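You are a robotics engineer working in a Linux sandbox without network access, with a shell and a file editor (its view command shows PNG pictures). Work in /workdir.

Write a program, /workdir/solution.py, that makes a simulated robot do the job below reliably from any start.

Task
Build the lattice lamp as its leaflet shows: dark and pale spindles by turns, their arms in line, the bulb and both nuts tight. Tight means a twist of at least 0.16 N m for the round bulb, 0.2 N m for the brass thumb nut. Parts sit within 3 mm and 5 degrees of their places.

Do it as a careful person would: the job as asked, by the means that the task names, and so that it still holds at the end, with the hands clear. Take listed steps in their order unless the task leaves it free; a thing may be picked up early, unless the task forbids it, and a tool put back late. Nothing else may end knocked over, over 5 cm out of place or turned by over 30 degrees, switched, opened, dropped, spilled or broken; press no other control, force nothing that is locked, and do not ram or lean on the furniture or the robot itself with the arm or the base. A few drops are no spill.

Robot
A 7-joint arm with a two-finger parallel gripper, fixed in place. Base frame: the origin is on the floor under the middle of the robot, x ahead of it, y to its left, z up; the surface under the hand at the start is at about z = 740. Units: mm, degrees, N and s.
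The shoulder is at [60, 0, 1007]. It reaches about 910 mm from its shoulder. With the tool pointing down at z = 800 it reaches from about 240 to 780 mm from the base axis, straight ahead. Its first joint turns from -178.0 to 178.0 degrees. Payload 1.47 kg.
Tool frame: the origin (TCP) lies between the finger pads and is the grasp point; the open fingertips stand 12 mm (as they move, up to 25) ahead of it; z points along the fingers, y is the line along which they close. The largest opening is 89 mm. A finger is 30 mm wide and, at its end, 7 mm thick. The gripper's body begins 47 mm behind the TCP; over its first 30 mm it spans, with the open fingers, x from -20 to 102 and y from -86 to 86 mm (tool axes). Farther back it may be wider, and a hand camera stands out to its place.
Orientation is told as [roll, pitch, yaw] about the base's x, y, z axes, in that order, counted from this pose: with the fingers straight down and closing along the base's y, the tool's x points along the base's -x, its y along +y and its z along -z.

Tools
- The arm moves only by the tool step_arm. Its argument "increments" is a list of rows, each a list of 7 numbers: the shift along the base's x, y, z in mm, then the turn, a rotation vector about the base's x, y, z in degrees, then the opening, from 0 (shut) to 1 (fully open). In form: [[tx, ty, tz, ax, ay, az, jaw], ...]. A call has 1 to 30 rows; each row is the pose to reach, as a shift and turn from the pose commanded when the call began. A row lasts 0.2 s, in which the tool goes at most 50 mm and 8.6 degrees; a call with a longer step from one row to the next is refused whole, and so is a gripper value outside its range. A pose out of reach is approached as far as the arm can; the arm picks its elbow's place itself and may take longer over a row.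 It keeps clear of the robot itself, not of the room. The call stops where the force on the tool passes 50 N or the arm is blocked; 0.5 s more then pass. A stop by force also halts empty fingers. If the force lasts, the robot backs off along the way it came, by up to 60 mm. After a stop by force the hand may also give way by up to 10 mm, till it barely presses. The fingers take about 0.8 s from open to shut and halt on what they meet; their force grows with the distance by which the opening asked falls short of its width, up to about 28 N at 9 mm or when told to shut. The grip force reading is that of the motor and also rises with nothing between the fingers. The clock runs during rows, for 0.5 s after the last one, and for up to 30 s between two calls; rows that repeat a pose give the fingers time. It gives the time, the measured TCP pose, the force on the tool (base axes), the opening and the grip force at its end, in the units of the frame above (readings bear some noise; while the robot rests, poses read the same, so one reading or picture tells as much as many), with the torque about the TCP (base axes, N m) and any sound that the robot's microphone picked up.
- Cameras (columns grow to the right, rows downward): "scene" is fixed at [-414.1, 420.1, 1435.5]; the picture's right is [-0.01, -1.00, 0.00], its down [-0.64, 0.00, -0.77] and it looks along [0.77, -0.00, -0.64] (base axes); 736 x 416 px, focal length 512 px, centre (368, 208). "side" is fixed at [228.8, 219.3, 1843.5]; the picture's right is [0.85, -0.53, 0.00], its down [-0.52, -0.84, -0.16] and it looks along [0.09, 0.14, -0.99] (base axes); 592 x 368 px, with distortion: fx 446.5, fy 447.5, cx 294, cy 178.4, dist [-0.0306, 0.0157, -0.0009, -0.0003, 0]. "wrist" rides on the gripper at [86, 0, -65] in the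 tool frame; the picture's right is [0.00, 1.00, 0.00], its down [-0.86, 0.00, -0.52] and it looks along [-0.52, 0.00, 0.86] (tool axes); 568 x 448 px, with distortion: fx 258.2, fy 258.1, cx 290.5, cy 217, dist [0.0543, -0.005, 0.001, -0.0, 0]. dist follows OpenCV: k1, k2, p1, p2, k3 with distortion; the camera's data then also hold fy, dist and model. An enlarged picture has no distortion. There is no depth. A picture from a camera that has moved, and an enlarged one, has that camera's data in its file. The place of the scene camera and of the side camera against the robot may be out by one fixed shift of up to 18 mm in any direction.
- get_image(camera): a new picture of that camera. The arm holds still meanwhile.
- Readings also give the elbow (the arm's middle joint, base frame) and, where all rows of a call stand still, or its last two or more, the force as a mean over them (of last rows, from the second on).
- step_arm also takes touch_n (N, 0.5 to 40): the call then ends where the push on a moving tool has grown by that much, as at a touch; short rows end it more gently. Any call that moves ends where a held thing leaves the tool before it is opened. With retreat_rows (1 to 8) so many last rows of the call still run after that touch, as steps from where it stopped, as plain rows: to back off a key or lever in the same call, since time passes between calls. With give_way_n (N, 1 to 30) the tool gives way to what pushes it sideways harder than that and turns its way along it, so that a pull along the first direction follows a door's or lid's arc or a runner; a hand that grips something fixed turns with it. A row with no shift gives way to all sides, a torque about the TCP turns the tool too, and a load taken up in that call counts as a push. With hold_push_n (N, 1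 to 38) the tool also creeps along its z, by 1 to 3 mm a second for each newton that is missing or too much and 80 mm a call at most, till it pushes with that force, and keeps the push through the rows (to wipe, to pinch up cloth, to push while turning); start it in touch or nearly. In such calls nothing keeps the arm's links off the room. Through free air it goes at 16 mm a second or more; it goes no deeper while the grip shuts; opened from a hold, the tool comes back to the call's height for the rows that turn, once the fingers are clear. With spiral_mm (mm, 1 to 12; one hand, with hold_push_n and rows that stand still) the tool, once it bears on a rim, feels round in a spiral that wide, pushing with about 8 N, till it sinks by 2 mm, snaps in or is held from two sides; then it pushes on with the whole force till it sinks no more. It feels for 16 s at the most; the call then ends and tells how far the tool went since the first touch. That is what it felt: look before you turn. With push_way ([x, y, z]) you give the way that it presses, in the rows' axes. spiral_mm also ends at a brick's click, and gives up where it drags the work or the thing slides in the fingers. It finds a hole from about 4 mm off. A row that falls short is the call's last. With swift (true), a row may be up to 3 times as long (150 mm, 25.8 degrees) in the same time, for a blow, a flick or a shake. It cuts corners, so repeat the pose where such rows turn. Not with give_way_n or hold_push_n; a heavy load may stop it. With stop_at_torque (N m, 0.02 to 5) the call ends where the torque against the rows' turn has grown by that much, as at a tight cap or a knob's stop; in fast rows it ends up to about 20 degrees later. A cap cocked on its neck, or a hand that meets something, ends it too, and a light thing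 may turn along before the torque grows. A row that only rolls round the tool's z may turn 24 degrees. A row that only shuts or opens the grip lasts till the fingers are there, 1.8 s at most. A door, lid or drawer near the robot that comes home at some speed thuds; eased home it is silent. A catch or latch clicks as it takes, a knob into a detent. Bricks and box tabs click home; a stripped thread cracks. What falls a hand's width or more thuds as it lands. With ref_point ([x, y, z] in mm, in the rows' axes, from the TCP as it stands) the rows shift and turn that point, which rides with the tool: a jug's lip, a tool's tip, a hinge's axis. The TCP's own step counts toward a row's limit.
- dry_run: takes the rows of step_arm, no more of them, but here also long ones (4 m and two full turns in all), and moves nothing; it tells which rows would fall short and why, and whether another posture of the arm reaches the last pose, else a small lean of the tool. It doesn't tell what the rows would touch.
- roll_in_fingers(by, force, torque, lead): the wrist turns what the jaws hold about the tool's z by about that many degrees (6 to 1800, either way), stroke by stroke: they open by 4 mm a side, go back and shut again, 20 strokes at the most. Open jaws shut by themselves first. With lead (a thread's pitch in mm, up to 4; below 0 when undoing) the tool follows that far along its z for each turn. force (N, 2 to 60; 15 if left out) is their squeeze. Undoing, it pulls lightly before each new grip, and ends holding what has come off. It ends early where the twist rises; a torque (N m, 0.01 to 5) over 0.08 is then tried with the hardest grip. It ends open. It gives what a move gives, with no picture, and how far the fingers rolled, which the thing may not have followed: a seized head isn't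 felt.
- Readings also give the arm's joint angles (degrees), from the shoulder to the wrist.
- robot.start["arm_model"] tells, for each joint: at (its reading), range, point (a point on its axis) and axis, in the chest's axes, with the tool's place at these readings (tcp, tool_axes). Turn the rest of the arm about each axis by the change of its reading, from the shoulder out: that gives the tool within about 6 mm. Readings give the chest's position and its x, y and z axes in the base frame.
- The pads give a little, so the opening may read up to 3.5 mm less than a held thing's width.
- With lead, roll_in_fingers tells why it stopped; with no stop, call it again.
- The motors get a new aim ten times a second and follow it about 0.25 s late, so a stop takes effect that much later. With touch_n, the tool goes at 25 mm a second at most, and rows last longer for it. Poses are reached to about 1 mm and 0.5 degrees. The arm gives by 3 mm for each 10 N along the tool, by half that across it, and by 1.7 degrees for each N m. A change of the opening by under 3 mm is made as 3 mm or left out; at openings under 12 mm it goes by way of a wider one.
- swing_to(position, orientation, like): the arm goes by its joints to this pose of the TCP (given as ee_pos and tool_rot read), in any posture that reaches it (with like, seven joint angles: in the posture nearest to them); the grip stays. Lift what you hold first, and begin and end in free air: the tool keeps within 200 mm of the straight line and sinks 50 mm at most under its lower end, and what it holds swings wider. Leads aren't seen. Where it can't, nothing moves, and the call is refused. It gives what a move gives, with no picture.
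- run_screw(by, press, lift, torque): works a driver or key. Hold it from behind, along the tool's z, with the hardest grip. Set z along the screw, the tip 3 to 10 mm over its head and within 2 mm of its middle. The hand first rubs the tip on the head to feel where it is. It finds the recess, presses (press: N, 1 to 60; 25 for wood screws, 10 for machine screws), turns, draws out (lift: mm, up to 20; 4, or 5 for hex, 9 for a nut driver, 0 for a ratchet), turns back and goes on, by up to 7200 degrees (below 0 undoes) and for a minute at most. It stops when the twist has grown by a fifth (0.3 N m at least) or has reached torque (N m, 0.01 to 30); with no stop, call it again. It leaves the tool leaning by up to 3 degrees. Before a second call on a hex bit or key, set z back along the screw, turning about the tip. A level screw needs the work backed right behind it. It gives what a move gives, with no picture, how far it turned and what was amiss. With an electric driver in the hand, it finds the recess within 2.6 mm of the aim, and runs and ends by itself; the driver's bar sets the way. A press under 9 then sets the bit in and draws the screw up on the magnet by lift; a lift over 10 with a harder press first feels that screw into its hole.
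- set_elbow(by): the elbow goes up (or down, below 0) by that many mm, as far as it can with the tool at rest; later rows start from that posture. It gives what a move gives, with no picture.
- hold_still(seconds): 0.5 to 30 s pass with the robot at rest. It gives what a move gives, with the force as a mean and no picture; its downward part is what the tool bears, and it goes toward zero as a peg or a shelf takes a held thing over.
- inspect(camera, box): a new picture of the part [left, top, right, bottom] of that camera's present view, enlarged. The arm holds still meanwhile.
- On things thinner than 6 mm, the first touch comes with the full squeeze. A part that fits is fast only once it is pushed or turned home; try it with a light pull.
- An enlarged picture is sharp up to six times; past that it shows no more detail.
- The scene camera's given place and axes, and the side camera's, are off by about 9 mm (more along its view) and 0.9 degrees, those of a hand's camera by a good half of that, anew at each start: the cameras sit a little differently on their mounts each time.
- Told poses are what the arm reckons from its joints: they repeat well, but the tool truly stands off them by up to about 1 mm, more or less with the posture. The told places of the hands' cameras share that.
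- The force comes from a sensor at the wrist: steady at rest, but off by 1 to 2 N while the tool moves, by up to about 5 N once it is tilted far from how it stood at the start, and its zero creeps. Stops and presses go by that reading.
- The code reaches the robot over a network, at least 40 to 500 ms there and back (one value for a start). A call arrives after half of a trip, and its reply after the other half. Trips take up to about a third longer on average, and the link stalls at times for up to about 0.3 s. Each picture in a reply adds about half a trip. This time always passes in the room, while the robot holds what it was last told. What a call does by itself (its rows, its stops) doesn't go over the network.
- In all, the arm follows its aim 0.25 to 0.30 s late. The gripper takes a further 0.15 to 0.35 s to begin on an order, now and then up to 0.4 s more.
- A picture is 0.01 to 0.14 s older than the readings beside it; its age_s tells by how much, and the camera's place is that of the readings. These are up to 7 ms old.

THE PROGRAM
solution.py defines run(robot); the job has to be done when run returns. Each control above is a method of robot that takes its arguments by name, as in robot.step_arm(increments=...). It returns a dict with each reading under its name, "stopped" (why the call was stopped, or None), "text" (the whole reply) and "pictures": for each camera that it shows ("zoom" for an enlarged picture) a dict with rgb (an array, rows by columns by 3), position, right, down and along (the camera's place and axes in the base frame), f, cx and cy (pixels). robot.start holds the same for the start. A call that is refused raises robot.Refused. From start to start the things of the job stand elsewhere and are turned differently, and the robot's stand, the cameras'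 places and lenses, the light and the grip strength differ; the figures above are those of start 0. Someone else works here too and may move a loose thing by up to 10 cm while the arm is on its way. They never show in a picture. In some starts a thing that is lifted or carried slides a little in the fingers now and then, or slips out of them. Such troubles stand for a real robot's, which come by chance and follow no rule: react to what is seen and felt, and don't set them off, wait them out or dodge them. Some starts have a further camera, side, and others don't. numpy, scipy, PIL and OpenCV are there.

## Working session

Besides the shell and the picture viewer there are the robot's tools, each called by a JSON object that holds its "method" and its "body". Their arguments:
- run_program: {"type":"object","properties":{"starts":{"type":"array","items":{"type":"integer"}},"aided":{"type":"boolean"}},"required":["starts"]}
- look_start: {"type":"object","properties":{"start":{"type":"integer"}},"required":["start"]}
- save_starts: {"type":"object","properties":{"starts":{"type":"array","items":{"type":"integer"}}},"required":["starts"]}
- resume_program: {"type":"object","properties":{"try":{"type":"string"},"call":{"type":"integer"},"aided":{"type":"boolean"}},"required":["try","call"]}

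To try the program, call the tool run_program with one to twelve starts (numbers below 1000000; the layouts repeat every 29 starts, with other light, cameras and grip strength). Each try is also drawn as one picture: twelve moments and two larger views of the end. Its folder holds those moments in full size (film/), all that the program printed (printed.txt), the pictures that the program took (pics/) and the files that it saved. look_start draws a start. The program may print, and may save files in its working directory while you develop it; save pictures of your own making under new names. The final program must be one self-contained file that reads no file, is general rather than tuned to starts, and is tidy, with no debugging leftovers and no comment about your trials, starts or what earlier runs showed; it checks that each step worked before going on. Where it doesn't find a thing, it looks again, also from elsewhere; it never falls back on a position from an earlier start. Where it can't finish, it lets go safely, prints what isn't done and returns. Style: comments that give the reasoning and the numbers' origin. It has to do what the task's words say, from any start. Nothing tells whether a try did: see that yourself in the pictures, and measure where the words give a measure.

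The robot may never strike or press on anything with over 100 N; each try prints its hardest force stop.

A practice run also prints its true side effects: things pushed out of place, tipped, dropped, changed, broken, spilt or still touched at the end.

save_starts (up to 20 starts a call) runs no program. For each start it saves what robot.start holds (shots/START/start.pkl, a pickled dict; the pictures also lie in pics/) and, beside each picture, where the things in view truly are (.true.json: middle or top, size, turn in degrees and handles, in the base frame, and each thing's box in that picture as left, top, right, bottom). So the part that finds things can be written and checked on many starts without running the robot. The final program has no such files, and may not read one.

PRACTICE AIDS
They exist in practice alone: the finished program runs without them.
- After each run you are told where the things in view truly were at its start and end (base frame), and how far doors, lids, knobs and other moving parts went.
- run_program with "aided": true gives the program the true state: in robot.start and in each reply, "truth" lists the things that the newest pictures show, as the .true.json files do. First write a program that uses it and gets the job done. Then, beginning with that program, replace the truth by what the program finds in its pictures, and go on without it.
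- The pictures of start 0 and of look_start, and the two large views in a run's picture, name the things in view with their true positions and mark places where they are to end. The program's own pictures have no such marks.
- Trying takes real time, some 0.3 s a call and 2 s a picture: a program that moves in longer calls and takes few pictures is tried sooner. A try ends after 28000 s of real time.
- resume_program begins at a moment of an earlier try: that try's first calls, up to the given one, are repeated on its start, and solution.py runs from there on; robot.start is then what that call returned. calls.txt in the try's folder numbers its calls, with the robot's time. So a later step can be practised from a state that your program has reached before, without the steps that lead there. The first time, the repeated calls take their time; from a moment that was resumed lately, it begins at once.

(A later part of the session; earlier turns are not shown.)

```bash
cd /workdir && cat src/80_build.py
```

```text
# ---------------------------------------------------------------------------
# Building the lamp.
# ---------------------------------------------------------------------------
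# A place gives a part's pose in the plinth's frame, the heights over it at which the part meets a hole
# or rod, and the pose against it in which the hand's work on the part ends.
Place = collections.namedtuple('Place', 'name kind pose entries before', defaults=((), np.eye(4)))
THREADS = {'bulb': (2.8, .16), 'nut': (1.25, .2)}       # lead, and the twist that the task asks for
PATIENCE = 10       # hitches at one place; a search in vain counts as two more
MIDDLE_RAIL = shift(0, ROW, BAR_TOP + POST_LENGTH)


class Builder(Worker):
    """Works through the leaflet."""

    def __init__(self, robot):
        super().__init__(robot)
        self.places = []
        self.tight = set()      # the names of the places whose thread was felt to be tight
        self.vain = 0           # how many searches in a row have left a part missing
        self.askew = []         # the built-in spindles whose arms were last seen out of line

    def read_leaflet(self):
        """The leaflet's steps in their order."""
        def away(x):
            return np.linalg.norm((apply(self.table.plinth.pose, [x, ROW, 0]) - self.arm.shoulder)[:2])

        # The hand leans away from the rods and toward the robot, so outer and far spindles go first.
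        holes = sorted(range(-2, 3), key=lambda k: (abs(k) < 2, -away(k * PITCH)))
        rods = (('left', -ROD_X), ('right', ROD_X))
        places = [Place('bulb', 'bulb', shift(0, SOCKET_Y, 56.4), (SOCKET_TOP - 64.4,), shift(z=8.))]
        for level, rail_name, floor, colours in (('lower', 'middle rail', BAR_TOP, ('dark', 'pale')),
                                                 ('upper', 'top rail', MIDDLE_RAIL[2, 3] + 20, ('pale', 'dark'))):
            places += [Place(f'{level} {side} post', 'post', shift(x, ROW, floor), (ROD_TOP - floor,)) for side, x in rods]
            places += [Place(f'{level} spindle {k + 3}', colours[k % 2] + ' spindle',
                             shift(k * PITCH, ROW, floor - TENON), (TENON,)) for k in holes]
            places.append(Place(rail_name, rail_name, shift(0, ROW, floor + POST_LENGTH),
                                (ROD_TOP - floor - POST_LENGTH, TENON)))
        places += [Place(f'{side} nut', 'nut', shift(x, ROW, 202.), (), shift(z=7.)) for side, x in rods]
        # The finger behind the top rail needs the panel leaning back, so it is let go 6 mm over the slot's floor.
        self.places = places + [Place('panel', 'panel', shift(0, SLOT_Y, SLOT_FLOOR), (SLOT_TOP - SLOT_FLOOR - 6.,),
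                                      shift(z=10.) @ turn('x', -3.) @ shift(z=-4.))]

    def undone(self):
        return [place for place in self.places if all(thing.place != place.name for thing in self.table.things)]

    def layer(self, place):
        """The posts and spindles that stand free when this place's turn has come."""
        before = itertools.takewhile(lambda other: other is not place, self.places)
        return list(itertools.takewhile(lambda other: other.name.startswith(('lower', 'upper')), list(before)[::-1]))

    def goal(self, place):
        """What carries the place, and the part's pose there."""
        plinth = self.table.plinth
        if place.name.startswith('upper spindle'):
            rail = self.table.all('middle rail')[0]
            return rail, twin(rail.kind, rail.pose, plinth.pose) @ inverse(MIDDLE_RAIL) @ place.pose
        return plinth, plinth.pose @ place.pose

    @staticmethod
    def hover(place):
        """The height over its goal at which a part is looked at: clear of its neighbours' arms, or of the rod."""
        return max(place.entries, default=0.) + (28. if 'spindle' in place.kind else 14.)

    def plan(self, place, things, begun=None):
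        """The best plan for getting one of the things into the place; any that have fallen on or by the plinth go first."""
        base, goal = self.goal(place)
        for group in ([thing for thing in things if self.table.over_plinth(thing.centre, 45. * (thing.lean > 20))], things):
            for planned in (lambda thing: self.planner.plan(thing, goal @ place.before, base, self.hover(place), begun),
                            lambda thing: self.planner.rescue(thing, Relief(self.table.others(thing)), begun),
                            self.planner.slide if place.kind == 'panel' else self.planner.stroke):
                plans = [plan for plan in map(planned, group) if np.isfinite(plan.cost)]
                if plans:
                    return min(plans, key=lambda plan: plan.cost)
        raise Hitch('no grip has room', things[0].centre) if things else Hitch('no such part is to be seen')

    def fetch(self, place):
        """Take a part for the place, planning anew on what a close look shows."""
        arm, table = self.arm, self.table
        for panel in table.loose('panel') if place.kind == 'panel' else ():
            views = self.study(panel.centre, 130., 3)
            fit(panel, views, table.others(panel), FREE, (8., 6., 4., 3., 2.))
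            if panel.lean < 12.:
                table.find_lean(panel, views, 7.)
            self.confirm(panel, views)
            lever = self.planner.lever(panel, panel.pose) if panel.lean > 30. else None
            if lever:
                self.lever_up(panel, lever)
                return Plan(lever.cost, panel, lever.grip, None, None, None, False)
        plan = self.plan(place, table.loose(place.kind))
        for last in (False, False, True):
            if not plan.grip:
                self.rake(plan)
            tool, centre = plan.source @ plan.grip.tool, plan.thing.centre
            arm.set_opening(plan.grip.gap if plan.grip.rough else max(grip.gap for grip in grips(place.kind)) + 3.)
            self.travel(shift(z=60) @ tool)
            view = self.look(plan.thing)
            if last:        # two poses may take turns at being a little better
                plan = plan._replace(source=shift(*plan.thing.centre - centre) @ plan.source)
            else:
                plan = self.plan(place, [plan.thing], plan.grip)
            if plan.grip and arm.steps(tool, plan.source @ plan.grip.tool, 15., 12.) < 1:
                self.take(plan, view)
                return plan
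        raise Hitch('the looks do not agree')

    def slot_in(self, goal):
        """The slot is barely longer than the panel, so one corner goes in first and is drawn to the slot's end."""
        arm = self.arm

        def at(along, height, tilt=3.):
            corner = goal @ shift(90.)
            return (shift(z=height) @ corner @ shift(along, across) @ turn('y', tilt) @ inverse(corner)
                    @ goal @ inverse(self.in_hand))

        def resisted(tool, mm):
            self.press(tool, mm, 4.)
            touched = arm.reply['stopped']
            arm.rest()
            return touched or abs((arm.torque - torque) @ tool[:3, 1]) > .18 or arm.force[2] - force[2] > 2.

        # The slot's mouth lies 11 mm over the goal and takes the panel from 1.6 mm off; the stops at its ends reach to 7.
        for across in (0., 2., -2., 4., -4.):
            self.check(arm.glide(at(-7., 15.), 6.))
            arm.rest()
            force, torque = arm.force, arm.torque
            if not resisted(at(-7., 1.5), 1.5):
                break
            self.check(arm.glide(at(-7., 15.), 6.))
        else:
            raise Hitch('the panel does not go in')
        for along in np.arange(-4., 8., 1.2):
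            if resisted(at(along, 1.5), 1.5):
                break
        # The arm gives by up to 3 mm before the stop is felt, so it eases back by that while the other end comes down.
        if all(resisted(at(along - back, 0., 0.), 1.5) for back in (1., 2., 3., 4.)):
            raise Hitch('an end of the panel is caught')

    def put_panel(self, place, plan):
        """The panel can't be laid aside, so after a miss it is squared up on the table and brought anew."""
        for attempt in range(4):
            if attempt or not plan.final:
                self.change_grip(grips('panel')[0])
            base, goal = self.goal(place)
            goal = self.planner.rate(Relief(self.table.others(self.held)), 'panel', goal @ place.before, [self.grip], 30.)[1][0]
            try:
                return self.slot_in(self.carry(plan._replace(base=base, goal=goal), self.hover(place)))
            except Hitch as hitch:
                if not self.held or attempt == 3:
                    raise
                print(f'{place.name}: {hitch}')
                self.rise()

    def centre_nut(self, goal):
        """Set the nut on the rod's tip, and follow the push on it until it sits centred; beside the tip the push lasts."""
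        for _ in range(5):
            push = self.lower(goal, ())
            if np.linalg.norm(push[:2]) < 2.:
                return
            goal = shift(*.6 * unit(push[:2])) @ goal
            self.check(self.arm.glide(shift(z=3.) @ self.arm.pose, 2.))
        raise Hitch('the nut does not find the rod')

    def start_thread(self):
        """The fingers roll about the tool's axis, so a part that has slid is turned till its thread holds, and taken anew."""
        arm, axis = self.arm, shift(*self.held.pose[:3, 3])
        self.check(arm.glide(axis @ turn('z', -45.) @ inverse(axis) @ arm.aim, 12.))
        arm.set_opening(self.grip.gap)
        self.in_hand = inverse(self.grip.tool)
        self.check(arm.glide(axis @ turn('z', bearing(self.held.pose[:3, 0])) @ self.grip.tool, 6.))

    def take_on_thread(self, place, things):
        """Put the fingers round a part that already stands on its thread; gives the plan for it."""
        arm, plan = self.arm, self.plan(place, things)
        start, self.grip = plan.goal @ plan.grip.tool, plan.grip
        tool = shift(z=(plan.thing.pose - plan.goal)[2, 3]) @ start
        arm.set_opening(plan.grip.gap)
        self.travel(shift(z=20.) @ tool)
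        self.check(arm.glide(tool, 5., touch_n=6.))
        if place.kind == 'nut':
            # A nut that missed the thread has slid down the rod; a light pull brings only such a one back to the tip.
            arm.set_opening(0.)
            arm.rest()
            self.press(shift(z=.5) @ start, .6, 3.)
        self.in_hand = inverse(plan.grip.tool)
        return plan

    def tighten(self, place):
        """Screw the part in the fingers down until the wrist feels the twist, with some to spare."""
        arm = self.arm
        if arm.steps(self.in_hand, inverse(self.grip.tool), 2.5, 1.5) > 1:
            self.start_thread()
        lead, twist_asked = THREADS[place.kind]
        spare = 1.4
        height, lowest = arm.pose[2, 3], (self.goal(place)[1] @ self.grip.tool)[2, 3]
        for _ in range(int(10. / lead) + 3):        # the threads are 8 mm long
            stopped = arm.command('roll_in_fingers', by=360, force=15, torque=spare * twist_asked, lead=lead)
            if 'rose to the torque' in (stopped or ''):
                self.tight.add(place.name)
                break
            if 'nothing' in (stopped or ''):
                break
            spare = 1.15 if stopped else spare
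            # The hand creeps up or down from stroke to stroke, so it is brought back to where the part must be.
            height = max(height - lead, lowest)
            if abs(arm.pose[2, 3] - height) > 1.5:
                arm.jaw = arm.opening / FULL_OPENING
                self.check(arm.glide(shift(z=height - arm.pose[2, 3]) @ arm.pose, 3., touch_n=6.))

    def right_panel(self, place):
        """The slot lets the panel lean so far that its middle is 4.7 mm off.  Upright it stays so, but
        a nudge often sends it over to the other side, so it is looked at after each one."""
        arm, goal, opening, height = self.arm, self.goal(place)[1], 64., 2 * SHAPES['panel'].centre[2]
        # The rear finger works between the crest and a nut; the other one passes in front of the lattice.
        tools = [goal @ hand_pose((x, -opening / 2, height + fingertip(opening)), heading)
                 for x, heading in ((70., 0.), (-70., 180.))]
        tool = tools[self.planner.easiest([shift(z=65.) @ tool for tool in tools], opening) or 0]

        def at(back, up):
            """The pose with the rear pad's tip so far from the middle of the upright panel's top edge."""
            return shift(*back * goal[:3, 1] + up * UP) @ tool

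        arm.set_opening(opening)
        self.travel(at(14., 65.))
        for nudge in range(30):
            self.check(arm.glide(at(14., 9.), 5., touch_n=4.))
            self.robot.hold_still(seconds=2.)       # it rocks for a while
            panel = self.sight(place, [self.picture(Thing('panel', goal), 14.)])
            edge = apply(inverse(goal) @ panel.pose, height * UP)[1] if panel else 0.
            if abs(edge) < 4.6:
                return
            if edge > 0:
                # It tips onto its foot by itself once its top edge is within 3 mm of upright.
                self.check(arm.glide(at(14., -5.), 3., touch_n=3.))
                self.check(arm.glide(at(3.6 - .5 * (nudge % 4), -5.), .5))
            else:
                # No finger fits between it and the rail, so the fingertip bears on its edge and takes it along.
                self.check(arm.glide(at(edge - 2.5, 5.), 5., touch_n=4.))
                self.press(at(edge - 2.5, -4.), .6, 3.)
                for way in (-.6 * UP, (2.5 - edge) * goal[:3, 1], 5. * UP):
                    self.check(arm.glide(shift(*way) @ arm.aim, 1.))

    def push_flat(self, spindle, yaw):
        """Turn a spindle back by the yaw with a light push of the shut fingertips; tells if they had room.

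        Their 14 mm wide edge bears on the block's face; where the spindle is turned far, on the bead of its
        nearer arm.  An arm that points at the hand would only jam, so it is swept aside, clear of the block."""
        arm = self.arm
        if abs(yaw) > 45.:      # the push runs between two points, given along the row and out from the block's face
            near, end = (-16., 5.), (8., 5.)
        else:
            near, end = ((14., 11.), (14., -2.5)) if abs(yaw) > 20. else ((0., 11.), (0., -5.))

        def at(side, tilt, along, out):
            """The hand leans away from the rail; its leading corner lies 16 mm aside and 2 mm behind the tips."""
            return (spindle.pose @ turn('z', side) @ hand_pose((np.sign(yaw) * along, 8.75 + out, 40.), 90. * np.sign(tilt), tilt)
                    @ shift(16. * np.sign(tilt), 0, 2. - fingertip(0.)))

        hands = list(itertools.product((0., 180.), (28, 33, 40, 50, 60, -40, -50, -60)))
        starts = [at(*hand, near[0], 16.) for hand in hands]
        k = self.planner.easiest(starts, 2., [at(*hand, end[0], max(end[1], 0.)) for hand in hands])
        if k is None:
            return False
        arm.set_opening(0.)
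        self.travel(starts[k])
        self.check(arm.glide(at(*hands[k], *near), 3., touch_n=3.))
        self.press(at(*hands[k], *end), .5, 4.5)
        self.check(arm.glide(at(*hands[k], end[0], 16.), 3.))
        return True

    def line_up_arms(self):
        """A spindle between the rails may turn while the nuts are put on."""
        table = self.table
        for pushes in range(8):
            views, yaws = self.study(apply(table.plinth.pose, MIDDLE_RAIL[:3, 3] + 10. * UP), 110., 4), {}
            for spindle in table.all('dark spindle') + table.all('pale spindle'):
                seen, others = Thing(spindle.kind, spindle.pose), table.others(spindle)
                turned = [Thing(seen.kind, seen.pose @ turn('z', yaw)) for yaw in range(-88, 89, 8)]
                seen.pose = max(turned, key=lambda trial: evidence(trial, views, others)).pose
                best_of(seen, [seen.pose @ turn('z', yaw) for yaw in range(-8, 9, 4)], np.zeros((1, 3)), views, others, 1.)
                fit(seen, views, others, doubt([1., 1., .5, .5, .5, 5.]), (1.2, .7, .5, .4, .3))
                yaws[spindle] = wrap(2 * bearing((inverse(spindle.pose) @ seen.pose)[:3, 0])) / 2
            # The pictures tell a spindle's turn to about 1.5 degrees.
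            self.askew = [spindle for spindle in yaws if abs(yaws[spindle]) > (3.3 if pushes < 2 else 4.2)]
            if pushes == 7 or not any([self.push_flat(spindle, yaws[spindle]) for spindle in self.askew]):
                return

    def install(self, place):
        """Get a part into the place and see that it sits there."""
        goal = self.goal(place)[1]
        started = [thing for thing in self.table.loose(place.kind)
                   if place.kind in THREADS and np.linalg.norm((thing.pose - goal)[:2, 3]) < 7.]
        if started:
            plan = self.take_on_thread(place, started)
        else:
            for _ in range(3):
                plan = self.fetch(place)
                if plan.final or place.kind == 'panel':
                    break
                if plan.grip.rough:
                    self.lay_down()
                    raise Hitch('the part was laid in the open and is looked for anew')
                self.stand(plan)
            else:
                raise Hitch('the part cannot be brought to a grip that fits')
            if place.kind == 'panel':
                self.put_panel(place, plan)
            elif place.kind == 'nut':
                self.deliver(plan, self.hover(place), self.centre_nut)
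            else:
                self.deliver(plan, self.hover(place), lambda goal: self.lower(goal, place.entries))
        if place.kind in THREADS:
            self.tighten(place)
        plan.thing.pose = self.goal(place)[1]
        self.release(plan.thing.pose)
        if place.kind == 'panel':
            if self.askew:      # on its stand the panel may have been in the way
                self.line_up_arms()
            self.right_panel(place)
            views = self.study(plan.thing.centre, 130., 3)
        elif place.kind in THREADS:     # screwing may drag the lamp along
            views = self.study_lamp(place)
        else:
            views = [self.picture(plan.thing, 10.)]
            align(views[0], self.table.landmarks(plan.thing), self.table.things)
        if not self.judge(place, views):
            raise Hitch('the part is not seen to sit right', goal[:3, 3])

    def study_lamp(self, place):
        """Pictures of the lamp up to this place, to which the plinth is fitted anew."""
        return self.study(apply(self.table.plinth.pose, [0., ROW / 2, place.pose[2, 3] / 2 + 40.]), 170., 4, lamp_moved=True)

    def sight(self, place, views):
        """The part at or near the place as the pictures show it, if they show one."""
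        table, goal = self.table, self.goal(place)[1]
        thing = Thing(place.kind, goal)
        table.things = [other for other in table.things
                        if other.kind != thing.kind or np.linalg.norm(other.centre - thing.centre) > 20.]
        if place.kind == 'panel':
            table.find_lean(thing, views, 3.5)
        else:
            best_of(thing, [goal], np.arange(0., 11., 1.5)[:, None] * UP, views, table.things, 1.)
            spreads = [.3, .3, 3., .1, .1, .1] if place.kind in THREADS else [1.5, 1.5, 1.5, 1.5, 1.5, 2.]
            fit(thing, views, table.things, doubt(spreads))
            if 'spindle' in thing.kind:
                table.find_arms(thing, views, .04)
        share = match(thing, views, table.things)[0]
        wedged = Thing(place.kind, goal)
        if share < .5 and 'spindle' in thing.kind and len(views) > 1 and table.find_wedged(wedged, views):
            thing = wedged
        elif share < (THERE if len(views) > 1 else .5):
            return None
        table.things.append(thing)
        return thing

    def judge(self, place, views):
        """Tell whether a part sits right at the place; one that only sits near it counts as loose."""
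        thing, goal = self.sight(place, views), self.goal(place)[1]
        if not thing:
            return False
        # Within the task's 3 mm and 5 degrees, less what the pictures may be out by.  The panel is
        # judged at its foot, as taking it out again would not cure a lean; a spindle's last degrees
        # of turn are pushed out once the nuts are on.
        mark, most = (np.zeros(3), 4.6) if place.kind == 'panel' else (thing.shape.centre, 3.2)
        seen = twin(thing.kind, thing.pose, goal)
        off = np.linalg.norm(apply(seen, mark) - apply(goal, mark))
        turned = angle_between(seen[:3, 0], goal[:3, 0]) if len(symmetries(thing.kind)) < 24 else 0.
        if off < 2.6 and turned < 7. and angle_between(seen[:3, 2], UP) < most:
            if place.kind not in THREADS or place.name in self.tight:
                thing.place, thing.pose = place.name, goal
        return bool(thing.place)

    def check_layer(self, rail):
        """Before a rail shuts them in, see that the posts and spindles still sit right."""
        spot = apply(self.table.plinth.pose @ rail.pose, [0, 0, -25.])
        views = self.study(spot, 130., 3)
        if not all([self.judge(place, views) for place in self.layer(rail)]):
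            raise Hitch('a part under it does not sit right', spot)

    def recover(self, place, spot):
        """After a hitch: get clear with an empty hand, and see how things stand where it happened."""
        table = self.table
        self.empty_hand()
        views = []
        if table.over_plinth(spot, 60.):
            views = self.study_lamp(place)
            for other in self.layer(place) + [place]:
                self.judge(other, views)
        table.review(views + self.study(spot, 170., 5), spot, 140.)     # things are moved by 100 mm at most
        if self.vain < 2 or not table.loose(place.kind):
            self.search(PARTS)
            self.vain = (self.vain + 1) * any(map(table.missing, PARTS))

    def empty_hand(self):
        if self.held:
            self.set_down()
        if not self.arm.jaw:
            self.arm.set_opening(self.arm.opening + 12.)
        self.rise()

    def build(self):
        """Work through the places; after a hitch, put things in order and go on from the first one undone."""
        hitches = collections.Counter()
        upset = spot = None
        while self.undone() and max(hitches.values(), default=0) < PATIENCE:
            place = upset or self.undone()[0]
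            try:
                if upset:
                    self.recover(place, spot)
                    hitches[place.name] += 2 * (place in self.undone() and not self.table.loose(place.kind))
                else:
                    if 'rail' in place.kind:
                        self.check_layer(place)
                    elif place.kind == 'panel' and hitches[place.name] < 3:
                        self.line_up_arms()
                    self.install(place)
                upset = None
            except (Hitch, self.robot.Refused) as hitch:
                print(f'{place.name}: {hitch}')
                hitches[place.name] += 1
                upset, spot = place, getattr(hitch, 'spot', None)
                spot = np.r_[(self.arm.pose[:3, 3] if spot is None else spot)[:2], TABLE + 20.]


def run(robot):
    builder = Builder(robot)
    try:
        builder.survey()
        builder.read_leaflet()
        builder.build()
        builder.empty_hand()
    except (Hitch, robot.Refused) as hitch:
        print(f'stopped: {hitch}')
    undone = [place.name for place in builder.undone()] + [f'arms of {spindle.place}' for spindle in builder.askew]
    if not builder.places:
        print('nothing is built')
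    elif undone:
        print('not done: ' + ', '.join(undone))
    else:
        print('the lamp is built')
```

```bash
cd /workdir && cat src/50_arm.py src/45_grips.py
```

```text
# ---------------------------------------------------------------------------
# Moving the arm.
# ---------------------------------------------------------------------------
TOOL_DOWN = turn('y', 180.)     # the pose that told orientations are counted from
FULL_OPENING = 89.
SPAN = 646.     # from shoulder to wrist, with the elbow still bent by 10 degrees


class Arm:
    """The robot's controls in terms of tool poses."""

    def __init__(self, robot):
        self.robot = robot
        self.jaw, self.elbow_roll = 1., 0.
        self.note(robot.start)
        self.aim, self.free_force = self.pose, np.zeros(3)
        model = robot.start['arm_model']
        self.shoulder = np.array(robot.start['chest position']) + model['point'][0]
        self.camera = Camera(robot.start['pictures']['wrist'], self.pose)

    def note(self, reply):
        self.reply = reply
        self.pose = shift(*reply['ee_pos'])
        self.pose[:3, :3] = Rotation.from_euler('xyz', reply['tool_rot'], degrees=True).as_matrix()
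        self.pose = self.pose @ TOOL_DOWN
        self.opening = reply['gripper_width']
        self.force, self.torque = np.array(reply['wrist_force']), np.array(reply['ft_torque'])
        self.joints = np.array(reply['joint angles'])
        return reply['stopped']

    def rest(self):
        """Let the arm settle, which takes it longer than a call lasts, and read where it is.

        Rows count from the pose last commanded, which the joints' steps of 0.1 degrees miss by up to
        0.5 mm.  So that aim is kept track of, and drawn only part of the way to each reading."""
        self.note(self.robot.hold_still(seconds=.5))
        miss = untwist(inverse(self.aim) @ self.pose)
        if np.linalg.norm(self.force - self.free_force) < 4:
            self.aim = self.aim @ twist(miss * (.4 if np.linalg.norm(miss[:3]) < 1.3 else .8))

    def view(self, picture):
        return View(picture, self.pose, self.opening, self.camera)

    def wide(self):
        self.rest()
        return self.view(self.robot.get_image(camera='wrist')['pictures']['wrist'])

    def zoom(self, points, margin=12.):
        """An enlarged picture of the points and so many mm around them."""
        self.rest()
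        camera = self.camera
        local = apply(inverse(self.pose @ camera.mount @ camera.error), points)
        scale = camera.f / np.maximum(local[:, 2:], 20.)
        uv = camera.middle + scale * local[:, :2]
        low, high = np.clip([(uv - scale * margin).min(axis=0), (uv + scale * margin).max(axis=0)], 0, camera.size)
        size = camera.size * np.clip(((high - low) / camera.size).max(), .2, 1.)
        corner = np.clip((low + high - size) / 2, 0, camera.size - size)
        box = [int(v) for v in np.r_[corner, corner + size]]
        return self.view(self.robot.inspect(camera='wrist', box=box)['pictures']['zoom'])

    def posture(self, T):
        """Wrist point, forearm direction, distance from the shoulder, wrist bend and roll, elbow up.

        From the arm's model: upper arm 298, forearm 351 with its axis 12.7 degrees off the line
        to the elbow, and a wrist that lies 247 behind the TCP and 76 beside the tool's axis."""
        z, x = T[..., :3, 2], T[..., :3, 0]
        wrist = knuckle = T[..., :3, 3] - 247 * z
        for _ in range(5):
            line = wrist - self.shoulder
            span = np.linalg.norm(line, axis=-1)
            corner = np.arccos(np.clip((span ** 2 + 351 ** 2 - 298 ** 2) / (2 * 351 * span), -1, 1))
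            pitch = (np.arcsin(line[..., 2] / span) - corner - np.radians(12.7))[..., None]
            forearm = np.cos(pitch) * unit(line * [1, 1, 0]) + np.sin(pitch) * UP
            cos = (forearm * z).sum(axis=-1)
            outward = np.cross(z, unit(np.cross(UP, line)))
            across = forearm - cos[..., None] * z
            forward = (across * outward).sum(axis=-1)
            # As the wrist straightens and bends back, the arm keeps to the plane of shoulder and tool.
            beside = unit(across + np.maximum(.4 - forward, 0.)[..., None] * outward)
            wrist = knuckle - 76 * beside
        roll = np.arctan2((np.cross(beside, x) * z).sum(axis=-1), (beside * x).sum(axis=-1))
        return wrist, forearm, span, np.degrees(np.arctan2(forward, cos)), np.degrees(roll)

    def strain(self, T):
        """A cost for each pose that grows toward the arm's limits and is endless beyond them."""
        wrist, forearm, span, bend, roll = self.posture(T)
        sideways = np.degrees(np.arcsin(np.clip((T[..., :3, 2] * unit(np.cross(UP, forearm))).sum(axis=-1), -1, 1)))
        near = np.minimum(*(np.linalg.norm((P - self.shoulder)[..., :2], axis=-1) for P in (wrist, T[..., :3, 3])))
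        # Each limit with the stretch before it over which the cost rises to 1.
        limits = [(span, SPAN, 28.), (np.abs(roll), 181., 35.), (-bend, 10., 45.), (bend, 135., 20.),
                  (np.abs(sideways), 80., 45.), (-near, -170., 70.)]
        return sum(np.where(value < limit, np.maximum(1 - (limit - value) / stretch, 0.), np.inf)
                   for value, limit, stretch in limits)

    def polar(self, T):
        """A pose as bearing and distance from the first joint, height, the tool's lean (2) and its roll."""
        line = T[:3, 3] - self.shoulder
        R = turn('z', -bearing(line))[:3, :3] @ T[:3, :3]
        axis = np.cross(-UP, R[:, 2])
        lean = unit(axis) * angle_between(-UP, R[:, 2])
        upright = Rotation.from_rotvec(-lean, degrees=True).as_matrix() @ R
        return np.array([bearing(line), np.hypot(*line[:2]), T[2, 3], lean[0], lean[1], -bearing(upright[:, 0])])

    def from_polar(self, v):
        lean = twist(np.r_[0, 0, 0, np.radians(v[3:5]), 0])
        return (shift(*self.shoulder[:2], v[2]) @ turn('z', v[0]) @ shift(v[1]) @ lean
                @ turn('z', -v[5]) @ turn('x', 180.))

    def arc(self, start, end, mm=42.):
        """Poses round the first joint; the roll takes the way that the last joint allows."""
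        a, b = self.polar(start), self.polar(end)
        a[5] = self.joints[6] + wrap(a[5] - self.joints[6])
        roll = self.posture(end)[4]
        b[5] = roll + wrap(b[5] - roll)
        fine = [self.from_polar(a + t * (b - a)) for t in np.linspace(0, 1, 9)]
        count = 8 * max(self.steps(p, q, mm, 7.5) for p, q in zip(fine, fine[1:]))
        return [self.from_polar(a + t * (b - a)) for t in np.linspace(0, 1, int(count) + 2)[1:]]

    @staticmethod
    def steps(start, end, mm, degrees):
        change = untwist(inverse(start) @ end)
        return max(np.linalg.norm(change[:3]) / mm, np.degrees(np.linalg.norm(change[3:])) / degrees)

    def line(self, start, end, mm=35.):
        count = int(self.steps(start, end, mm, min(7.5, mm / 3))) + 1
        spin = untwist(inverse(start) @ end) * [0, 0, 0, 1, 1, 1]
        return [shift(*t * (end[:3, 3] - start[:3, 3])) @ start @ twist(t * spin)
                for t in np.linspace(0, 1, count + 1)[1:]]

    def rows(self, poses, origin):
        return [[float(v) for v in np.r_[T[:3, 3] - origin[:3, 3],
                                         np.degrees(untwist(T @ inverse(origin))[3:]), self.jaw]] for T in poses]

    def command(self, control, **arguments):
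        """Run one of the controls that choose their own way; tells why it stopped."""
        stopped = self.note(getattr(self.robot, control)(**arguments))
        self.aim = self.pose
        return stopped

    def follow(self, poses, **options):
        """Go through the poses; tells why the arm stopped, if it did."""
        while poses:
            behind = self.steps(self.aim, poses[0], 49., 8.4)       # in rows; more than one where the last call fell short
            if behind > 8:
                return 'the arm fell short of its way'
            if behind > 1:
                poses = self.line(self.aim, poses[0]) + poses[1:]
            # A call's turn is kept under half a turn, where rotation vectors flip.
            count = 1
            while count < min(len(poses), 30) and self.steps(self.aim, poses[count], 1e9, 150.) < 1:
                count += 1
            stopped = self.note(self.robot.step_arm(increments=self.rows(poses[:count], self.aim), **options))
            lost = stopped or 'hold_push_n' in options or self.steps(poses[count - 1], self.pose, 10., 4.) > 1
            self.aim = self.pose if lost else poses[count - 1]
            if stopped:
                return stopped
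            poses = poses[count:]
        return None

    def glide(self, target, mm=35., **options):
        return self.follow(self.line(self.aim, target, mm), **options)

    def raise_elbow(self):
        """The arm's model holds with the elbow on top; it drifts from there on long ways."""
        roll = self.joints[2]
        if 20 < abs(roll) < 160 and abs(roll - self.elbow_roll) > 15 and abs(self.joints[1]) > 12:
            self.command('set_elbow', by=200)
            self.elbow_roll = self.joints[2]

    def untwist_shoulder(self):
        """Swing to the same tool pose with the third joint back at its middle; needs free air."""
        like = [bearing(self.pose[:3, 3] - self.shoulder), 0., 0., self.joints[3], 0., *self.joints[5:]]
        with contextlib.suppress(self.robot.Refused):       # then the arm works on as it is
            self.command('swing_to', position=self.reply['ee_pos'], orientation=self.reply['tool_rot'],
                         like=[float(angle) for angle in like])

    def set_opening(self, width):
        self.jaw = float(np.clip(width / FULL_OPENING, 0., 1.))
        return self.follow([self.aim])


# ---------------------------------------------------------------------------
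# Ways to hold the parts, and the room that the hand needs.
# ---------------------------------------------------------------------------
def hand_pose(place, heading, tilt=0.):
    """Tool pose with the camera's side toward the heading; a positive tilt lowers that side."""
    return shift(*place) @ turn('z', heading) @ turn('y', tilt) @ turn('x', 180.)


class Grip:
    """The tool's pose in a part's frame.

    The point lies on the pads, 'depth' behind the tips and 'aside' toward the camera.  A final grip
    is one that the part may be built in with; the others only serve to stand it up within reach."""
    rough = False

    def __init__(self, point, width, depth, tilt, heading=0., aside=0., cost=0., final=True, skew=0.):
        self.tool = (shift(*point) @ turn('x', skew) @ hand_pose((0, 0, 0), heading, tilt)
                     @ shift(-aside, 0., depth - fingertip(width)))
        self.point, self.width, self.tilt, self.final = point, width, tilt, final
        # The opening before and after.  The panel has little room in its slot, and needs more where the hand leans across it.
        self.gap = width + (10. if width > 6 else 4. if final else 16.)
        self.cost = cost + (tilt / 40.) ** 2 * .5 + abs(aside) / 16.


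class RoughGrip(Grip):
    """A grip with the pads' very tips, which only serves to lift a fallen part out of a corner."""
    rough = True

    def __init__(self, point, width, tilt, heading, aside, skew=0.):
        super().__init__(point, width, 4., tilt, heading, aside, final=False, skew=skew)
        self.gap, self.cost = width + 7., abs(aside) / 16.


class EdgeGrip(Grip):
    """A deep grip on a panel that had fallen.  The pose 'hinge' lies on the opposite edge, with x toward
    the fingers; in the pose 'stance' the panel stands on that edge."""
    rough = True

    def __init__(self, quarter, offset):
        middle = shift(*SHAPES['panel'].centre) @ turn('y', -90. * quarter)
        self.reach = 2 * SHAPES['panel'].solids[0].half[2 * (quarter % 2)]
        self.hinge = middle @ shift(-self.reach / 2, 0., offset)
        self.stance = turn('y', -90.) @ inverse(middle @ shift(-self.reach / 2))
        # On a short edge the hand leans so that it can stand the panel on a long one.
        super().__init__(apply(self.hinge, [self.reach - 20., 0, 0]), 3., 20., 55. * (1 - quarter),
                         cost=abs(offset) / 30, final=False)


EDGE_GRIPS = ([EdgeGrip(1, offset) for offset in range(-60, 61, 30)]
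              + [EdgeGrip(quarter, offset * (1 - quarter)) for quarter in (0, 2) for offset in (0, 30)])


def fitting_grips(kind, found):
    """Those of the grips in which only the pads touch the part."""
    return [grip for grip in found if SHAPES[kind].distance(apply(grip.tool, hand_points(0)[1])).min() > 5.
            and not (grip.rough and SHAPES[kind].distance(apply(grip.tool, hand_points(round(grip.width))[0])).min() < -.8)]


@functools.lru_cache(None)
def rough_grips(kind):
    """Lists of grips of about one width each: across any bulge from any side, by a long part's ends, and across a nut's rims."""
    bulges = {'post': (23.6, (31, 49, 60)), 'spindle': (16.6, (59, 69)), 'nut': (26., (7,)), 'bulb': (44.8, (BULB_WAIST,))}
    if kind.split()[-1] not in bulges:
        return []
    (width, heights), length, armed = bulges[kind.split()[-1]], 2 * SHAPES[kind].centre[2], 'spindle' in kind
    found = [[RoughGrip((0, 0, height), width, tilt, heading, aside) for height in heights for tilt in range(-180, 180, 15)
              for heading in (range(30, 151, 15) if armed else [0]) for aside in (-11, 0, 11)]]
    if armed or kind == 'post':
        found.append([RoughGrip((0, 0, length / 2), length, tilt, 0., aside, 90.)
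                      for tilt in (range(-60, 61, 15) if armed else [0]) for aside in (-11, -5, 0, 5, 11)])
    if kind == 'nut':
        chords = ((0., 7.5, 28.7, 25.), (-1.4, 9.2, 27.4, 42.), (-4.3, 12.3, 28.7, 59.), (0., 12.3, 24.7, 90.))
        found.append([RoughGrip((0, side * y, z), across, tilt, 0., 0., side * skew)
                      for y, z, across, skew in chords for side in (1, -1) for tilt in range(-180, 180, 15)])
    return [fitting_grips(kind, options) for options in found]


@functools.lru_cache(None)
def grips(kind):
    if 'spindle' in kind:
        # Flat on the block the pads fix the arms' line; on the top bead and collar they leave the heading free.
        found = [Grip((0, 0, 40), 17.5, 10, tilt) for tilt in range(-50, 51, 10)]
        found += [Grip((0, 0, 40), 17.5, 4, tilt, cost=.4) for tilt in range(-20, 21, 10)]
        found += [Grip((0, 0, 60), 16.6, 6, tilt, heading, np.clip(tilt / 3.5, -9, 9), .5, False)
                  for tilt in (-45, -30, -15, 15, 30, 45) for heading in range(30, 151, 15)]
        found += [Grip((0, 0, 64), 16.6, 4, tilt, 90, -np.sign(tilt) * aside, 1., False)
                  for tilt, aside in ((60, 8), (-60, 8), (75, 6), (-75, 6), (90, 0), (-90, 0))]
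    elif kind == 'post':
        found = [Grip((0, 0, 44), 23.6, 16, tilt) for tilt in range(-60, 61, 10)]
        found += [Grip((0, 0, 51), 23.6, 6, tilt, aside=-np.sign(tilt) * 8, cost=.5) for tilt in (-75, -60, -45, 45, 60, 75)]
    elif kind == 'bulb':
        # At a tilt near -53 the globe hides the cap from the camera.
        found = [Grip((0, 0, BULB_WAIST), 44.8, 12, tilt, cost=2.5 * (abs(tilt + 53) < 25), final=tilt == 0)
                 for tilt in range(-120, 121, 12)]
        found += [Grip((0, 0, BULB_WAIST), 44.8, 8, tilt, cost=3., final=False, skew=skew)
                  for tilt in range(-135, 136, 15) for skew in (-28, 28)]
    elif kind == 'nut':
        found = [Grip((0, 0, 7), 26., 4.5, tilt, cost=1.5 * abs(tilt)) for tilt in (0, -1.5, 1.5, -3, 3)]
        found += [Grip((0, 0, 9), 26., 3, tilt, aside=np.sign(tilt) * 8, final=False) for tilt in (-30, 30)]
        found += [Grip((0, 0, 9), 26., 3, side * tilt, final=False) for tilt in (66, 72, 114, 120) for side in (1, -1)]
    elif kind == 'panel':
        # Behind the top rail the fingers only have room upright, between the crest and a nut.  There the
        # camera stands out beyond the panel's end and sees its foot.
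        found = [Grip((70, 0, 143.5), 3., 6, 0)]
        found += [Grip((x, 0, 138), 3., 11, tilt, cost=abs(x - 30) / 150, final=False)
                  for x in (-76, -40, 0, 40, 76) for tilt in range(-75, 76, 15)]
    else:
        found = [Grip((x, 0, 3 + 16 * np.sin(np.radians(abs(tilt)))), 28., 0, tilt, cost=abs(x) / 30)
                 for x in range(-60, 61, 15) for tilt in range(-30, 31, 15)]
    return fitting_grips(kind, found)


@functools.lru_cache(None)
def symmetries(kind):
    """The moves after which a part looks and fits as before."""
    turns = [turn('z', angle) for angle in range(0, 360, 15 if kind in ('post', 'bulb', 'nut') else 180)]
    if kind == 'post' or 'spindle' in kind:
        middle = shift(*SHAPES[kind].centre)
        turns += [middle @ turn('y', 180.) @ inverse(middle) @ T for T in turns]
    return np.array(turns)


@functools.lru_cache(None)
def hand_points(opening):
    """Points on the fingers, and on the rest of the hand up to the wrist, in the tool's frame."""
    wrist = Lathe([(50, -295), (50, -185)])
    return tuple(thinned(np.vstack([apply(solid.at, solid.skin(step)) for solid in solids]), .8 * step)
                 for solids, step in ((finger_boxes(opening), 4.5), (HAND_BODY + [wrist], 8.)))


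class Relief:
    """The height of whatever stands on the table, widened by a few margins.

    Nothing is taken to be hollow underneath, so a pose that is clear can be left straight up.
    Where the test 'beyond' tells that there is no table, the hand may go 40 mm lower."""
    CELL = 1.25
    MARGINS = (2., 4., 8., 15.)

    def __init__(self, things, beyond=None):
        self.beyond = beyond
        P = np.vstack([apply(thing.pose, thing.shape.skin) for thing in things])
        self.corner = P[:, :2].min(axis=0) - 30.
        cells = ((P[:, :2] - self.corner) / self.CELL).astype(int)
        heights = np.zeros(cells.max(axis=0) + 24, np.int16)
        np.maximum.at(heights, tuple(cells.T), np.round(10 * (P[:, 2] - TABLE)).astype(np.int16))
        self.maps = [cv2.dilate(heights, cv2.getStructuringElement(cv2.MORPH_ELLIPSE, (2 * round(m / self.CELL) + 1,) * 2))
                     for m in self.MARGINS]

    def cells(self, x, y):
        rows, columns = (np.clip((v - np.float32(c)) / self.CELL, 0, n - 1).astype(np.int32)
                         for v, c, n in zip((x, y), self.corner, self.maps[0].shape))
        return rows * self.maps[0].shape[1] + columns

    def overlaps(self, poses, points):
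        """For each pose, how many of the points lie over a thing."""
        x, y = np.moveaxis(poses[..., :2, :3] @ points.T + poses[..., :2, 3:], -2, 0)
        return (self.maps[0].ravel()[self.cells(x, y)] > 0).sum(axis=-1)

    def room(self, poses, points):
        """For each pose, the widest margin that the points keep; 0 where they touch."""
        poses = np.asarray(poses, np.float32)
        room = np.zeros(len(poses))
        for first in range(0, len(poses), 200):
            T = poses[first:first + 200]
            x, y, z = (T[:, :3, :3] @ points.T.astype(np.float32) + T[:, :3, 3:]).transpose(1, 0, 2)
            cells = self.cells(x, y)
            if self.beyond:
                z = z + 40. * self.beyond(np.stack([x, y], axis=-1))
            for margin, heights in zip(self.MARGINS, self.maps):
                over = (z - heights.ravel()[cells] / np.float32(10)).min(axis=1) - TABLE
                room[first:first + 200][over > margin / 2] = margin
        return room

    def crowding(self, poses, points):
        """A cost for each pose that grows as its margin shrinks."""
        room = self.room(poses, points)
        return np.where(room > 0, 6. / np.maximum(room, 1.) - .4, np.inf)
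```

```bash
cd /workdir && grep -v '^  #' runs/049_start23/log.txt | cut -c1-260 | tail -60; echo; grep -n -B12 -A3 'fell short' runs/049_start23/log.txt | cut -c1-240 | head -90
```

```text
PRINT LAID FLAT [292. 240.]
PRINT panel: laid flat
CHECKPOINT 105 RECOVER panel t 169.4
TRUTH []
recognise 4s missing {'middle rail': 1} gone []
+ panel 0.46/0.75 [259.0, 227.0, 759.0] lean 74 
  rejected [('middle rail', 0.07, [169.0, 417.0, 750.0]), ('panel', 0.05, [450.0, 377.0, 825.0]), ('panel', 0.01, [306.0, 150.0, 828.0])]
CHECKPOINT 128 BUILD panel t 204.8
confirm panel 0.66/1170 [200.7, 185.0, 739.2, 74.6, -2.5, 126.5]
LEVER cost 6.8 wedge 30 depth 18 [60.0, 0.0, 130.0] panel [200.7, 185.0, 739.2, 74.6, -2.5, 126.5] corners [-4.7, 34.9, 3.0, 42.6] tools [302.6, 332.3, 796.6, -135.4, -2.5, 126.5] [255.8, 294.6, 852.6, -135.4, -2.5, 126.5]
LEVERED True 2.7
along panel 170 {'standing': True} 0.69/362 change in panel axes [1.0, -0.8, 0.0, -0.1, -0.0, 0.0]
PRINT LAID FLAT [ 29. 532.]
PRINT panel: laid flat
CHECKPOINT 182 RECOVER panel t 303.7
TRUTH []
recognise 3s missing {'middle rail': 1} gone []
+ panel 0.66/0.84 [49.0, 530.0, 741.0] lean 90 
  rejected [('middle rail', 0.07, [181.0, 399.0, 750.0]), ('panel', 0.02, [125.0, 532.0, 820.0]), ('panel', 0.01, [35.0, 610.0, 826.0])]
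CHECKPOINT 206 BUILD panel t 342.0
confirm panel 0.85/1088 [-25.7, 523.8, 741.0, 90.1, 0.0, 94.7]
plan panel STROKE cost 28.3 [48.8, 529.8, 765.6, 180.0, 0.0, 94.7] [-49.0, -75.0, 0.0]
PRINT RAKED panel [49.0, 530.0, 741.0] lean 90 by [-49.0, -75.0, 0.0]
PRINT panel: stopped in row 3: the held thing left the tool; the commanded pose is now the measured one
CHECKPOINT 227 RECOVER panel t 396.6
TRUTH []
recognise 4s missing {'middle rail': 1} gone []
+ panel 0.63/0.81 [3.0, 464.0, 741.0] lean 90 
  rejected [('middle rail', 0.05, [214.0, 337.0, 750.0]), ('panel', 0.02, [-50.0, 534.0, 820.0]), ('panel', 0.01, [41.0, 381.0, 823.0])]
CHECKPOINT 252 BUILD panel t 435.4
confirm panel 0.74/1098 [66.2, 504.0, 740.7, 89.8, -0.2, -57.6]
LEVER cost 4.5 wedge 21 depth 13 [0.0, 0.0, 130.0] panel [66.2, 504.0, 740.7, 89.8, -0.2, -57.6] corners [0.4, 0.9, 1.0, 1.5] tools [-85.9, 407.7, 747.9, -111.2, -0.2, -57.6] [-60.7, 423.8, 798.9, -111.2, -0.2, -57.6]
LEVERED False 19.4
PRINT panel: the arm fell short of its way
CHECKPOINT 268 RECOVER panel t 470.6
TRUTH []
recognise 1s missing {'middle rail': 1} gone []
  rejected [('middle rail', 0.01, [-45.0, 612.0, 750.0]), ('middle rail', 0.0, [154.0, 325.0, 750.0]), ('middle rail', 0.0, [43.0, 671.0, 750.0])]
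CHECKPOINT 291 BUILD panel t 505.5
confirm panel 0.76/1098 [66.2, 504.0, 740.8, 89.8, -0.2, -57.7]
LEVER cost 5.1 wedge 21 depth 18 [30.0, 0.0, 130.0] panel [66.2, 504.0, 740.8, 89.8, -0.2, -57.7] corners [0.6, 1.1, 1.1, 1.6] tools [-70.0, 382.4, 747.2, -111.2, -0.2, -57.7] [-40.8, 401.1, 797.3, -111.2, -0.2, -57.7]
LEVERED False 18.6
PRINT panel: the arm fell short of its way
CHECKPOINT 308 RECOVER panel t 542.4
TRUTH []
recognise 1s missing {'middle rail': 1} gone []
  rejected [('middle rail', 0.01, [24.0, 647.0, 750.0]), ('middle rail', 0.01, [161.0, 245.0, 750.0]), ('middle rail', 0.01, [-57.0, 590.0, 750.0])]
CHECKPOINT 332 BUILD panel t 578.2
confirm panel 0.74/1098 [66.1, 504.1, 740.8, 89.8, -0.2, -57.7]
LEVER cost 5.1 wedge 159 depth 18 [-30.0, 0.0, 130.0] panel [66.1, 504.1, 740.8, 89.8, -0.2, -57.7] corners [0.5, 1.1, 1.1, 1.7] tools [-70.0, 382.5, 747.3, 111.2, 0.2, 122.3] [-40.8, 401.1, 797.4, 111.2, 0.2, 122.3]
LEVERED True 2.7
PRINT panel: the pose is out of reach
CHECKPOINT 360 RECOVER panel t 634.0
TRUTH []
PRINT LAID DOWN [349.3, 567.1, 1080.0, -179.8, -0.2, 44.8]
PRINT panel: there is no room to lay the part down
CHECKPOINT 363 end t 636.8
PRINT LAID DOWN [349.4, 567.1, 1080.0, -179.8, -0.2, 44.8]
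FAIL Hitch('there is no room to lay the part down') ['run:2926', 'empty_hand:2664', 'set_down:2267', 'lay_down:2236', 'lay_out:1744']
CHECKPOINT 365 fail t 638.5

208-  #253 4x[0,0,109,0.1,-0.1,-0.1,1] -> [48.4,539.7,1079.5] F[0.3,0,0.3] T[-0.01,0.03,0] w88.5  
209-  #254 1x[0,0,0,0,0,0,1] -> [48.3,539.7,1079.9] F[0.1,0,0.4] T[-0.01,0.02,0] w88.5  
210-  #255 7x[-70.7,18.3,-127.8,-0.2,0.1,45.1,1] -> [-23.2,558.5,952.2] F[0,0.2,0.5] T[-0.04,-0.01,0] w88.5  
211-  #258 17x[19.9,-198.6,-3.4,20.9,0,124.2,1] -> [-3.1,359.9,949.1] F[0.2,0.1,0.5] T[-0.02,0.02,0.01] w88.5 j[78,-29,16,150,26,50,-153] 
212-  #261 20x[60.9,70.9,2.2,-26.5,17.1,-145,1] -> [58.4,430.6,951.3] F[-0.1,0,0.4] T[-0.02,-0.04,0.01] w88.5 j[45,-12,40,130,18,56,-6] 
213-  #262 11x[43,34.1,1.3,-10.7,1.1,-81,1] -> [100.9,464.5,952.5] F[-0.1,-0.2,0.3] T[0,-0.02,0] w88.5 j[36,1,47,118,3,62,82] 
214-confirm panel 0.74/1098 [66.2, 504.0, 740.7, 89.8, -0.2, -57.6]
215-LEVER cost 4.5 wedge 21 depth 13 [0.0, 0.0, 130.0] panel [66.2, 504.0, 740.7, 89.8, -0.2, -57.6] corners [0.4, 0.9, 1.0, 1.5] tools [-85.9, 407.7, 747.9, -111.2, -0.2, -57.6] [-60.7, 423.8, 798.9, -111.2, -0.2, -57.6]
216-  #265 1x[0,0,0,0,0,0,0.2] -> [101.1,464.7,952.6] F[0,0,0.3] T[-0.02,-0.01,0.01] w18.6  
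217-  #266 20x[-93.8,-17.3,0.2,-27.3,-26,141.1,0.2] -> [7.7,447.5,952.1] F[0.1,0.5,0.4] T[-0.09,0.06,0] w19.4 j[58,-4,51,126,-32,61,-18] 
218-  #267 21x[-89.2,-37.6,0,-91.2,-62.4,100.2,0.2] -> [-8.6,442.6,952.3] F[0.3,0.6,0.6] T[-0.1,0.09,-0.01] w19.4 j[135,-2,-20,126,-42,65,-33] 
219-LEVERED False 19.4
220:PRINT panel: the arm fell short of its way
221-CHECKPOINT 268 RECOVER panel t 470.6
222-TRUTH []
223-  #270 4x[0,0,127.7,0,0,0,0.2] -> [-8.6,442.4,1080] F[0.2,0.4,0.5] T[-0.07,0.07,0.01] w19.4  
--
239-  #293 1x[0,0,0,0,0,0,1] -> [39.9,527.9,1079] F[-0.1,0.2,0.4] T[-0.04,-0.01,0.01] w88.9  
240-  #294 7x[-63,30.2,-128,-0.2,0,45.1,1] -> [-22,558.7,951.7] F[0.1,0.1,0.2] T[-0.02,0.01,0.01] w88.9  
241-  #295 1x[-0,0,0,-0,-0,-0,1] -> [-22.4,558.7,951.7] F[0.2,0.2,0.3] T[-0.03,0.03,0.02] w88.9  
242-  #298 17x[19.6,-198.8,-3.2,21.1,0.1,124.1,1] -> [-3.2,359.3,948.6] F[0,-0.1,0.5] T[-0.02,0,0.01] w88.9 j[86,-28,8,150,21,48,-149] 
243-  #301 20x[60.9,70.9,2.1,-26.5,17.3,-145,1] -> [57.9,430.9,950.6] F[0.1,0,0.4] T[-0.02,0,0.02] w88.9 j[55,-11,31,131,15,55,-4] 
244-  #302 11x[43,34.1,1.1,-10.8,1.2,-81,1] -> [101.1,464.3,952] F[-0.2,0,0.3] T[-0.01,-0.04,0.01] w88.9 j[48,1,36,119,4,61,82] 
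245-confirm panel 0.76/1098 [66.2, 504.0, 740.8, 89.8, -0.2, -57.7]
246-LEVER cost 5.1 wedge 21 depth 18 [30.0, 0.0, 130.0] panel [66.2, 504.0, 740.8, 89.8, -0.2, -57.7] corners [0.6, 1.1, 1.1, 1.6] tools [-70.0, 382.4, 747.2, -111.2, -0.2, -57.7] [-40.8, 401.1, 797.3, -111.2, -0.2, -57.7]
247-  #305 1x[0,0,0,0,0,0,0.2] -> [100.8,463.4,951.2] F[0.2,0,0.4] T[0,0.02,0.02] w18.6  
248-  #306 20x[-88.7,-31.2,-0.9,-27.1,-26.9,141,0.2] -> [11.8,432.7,950.1] F[0,0.5,0.7] T[-0.08,0.06,-0.02] w18.6 j[62,-8,46,130,-30,58,-19] 
249-  #307 21x[-78.8,-48.3,0,-91.4,-63.1,100,0.2] -> [-10.3,421.4,950.5] F[0,0.5,0.5] T[-0.1,0.07,-0.03] w18.6 j[152,-6,-33,131,-48,68,-40] 
250-LEVERED False 18.6
251:PRINT panel: the arm fell short of its way
252-CHECKPOINT 308 RECOVER panel t 542.4
253-TRUTH []
254-  #310 4x[0,0,129.5,0,0,0,0.2] -> [-10.2,422.2,1080.2] F[-0.1,0.9,0.4] T[-0.13,0.03,-0.05] w18.6  
```

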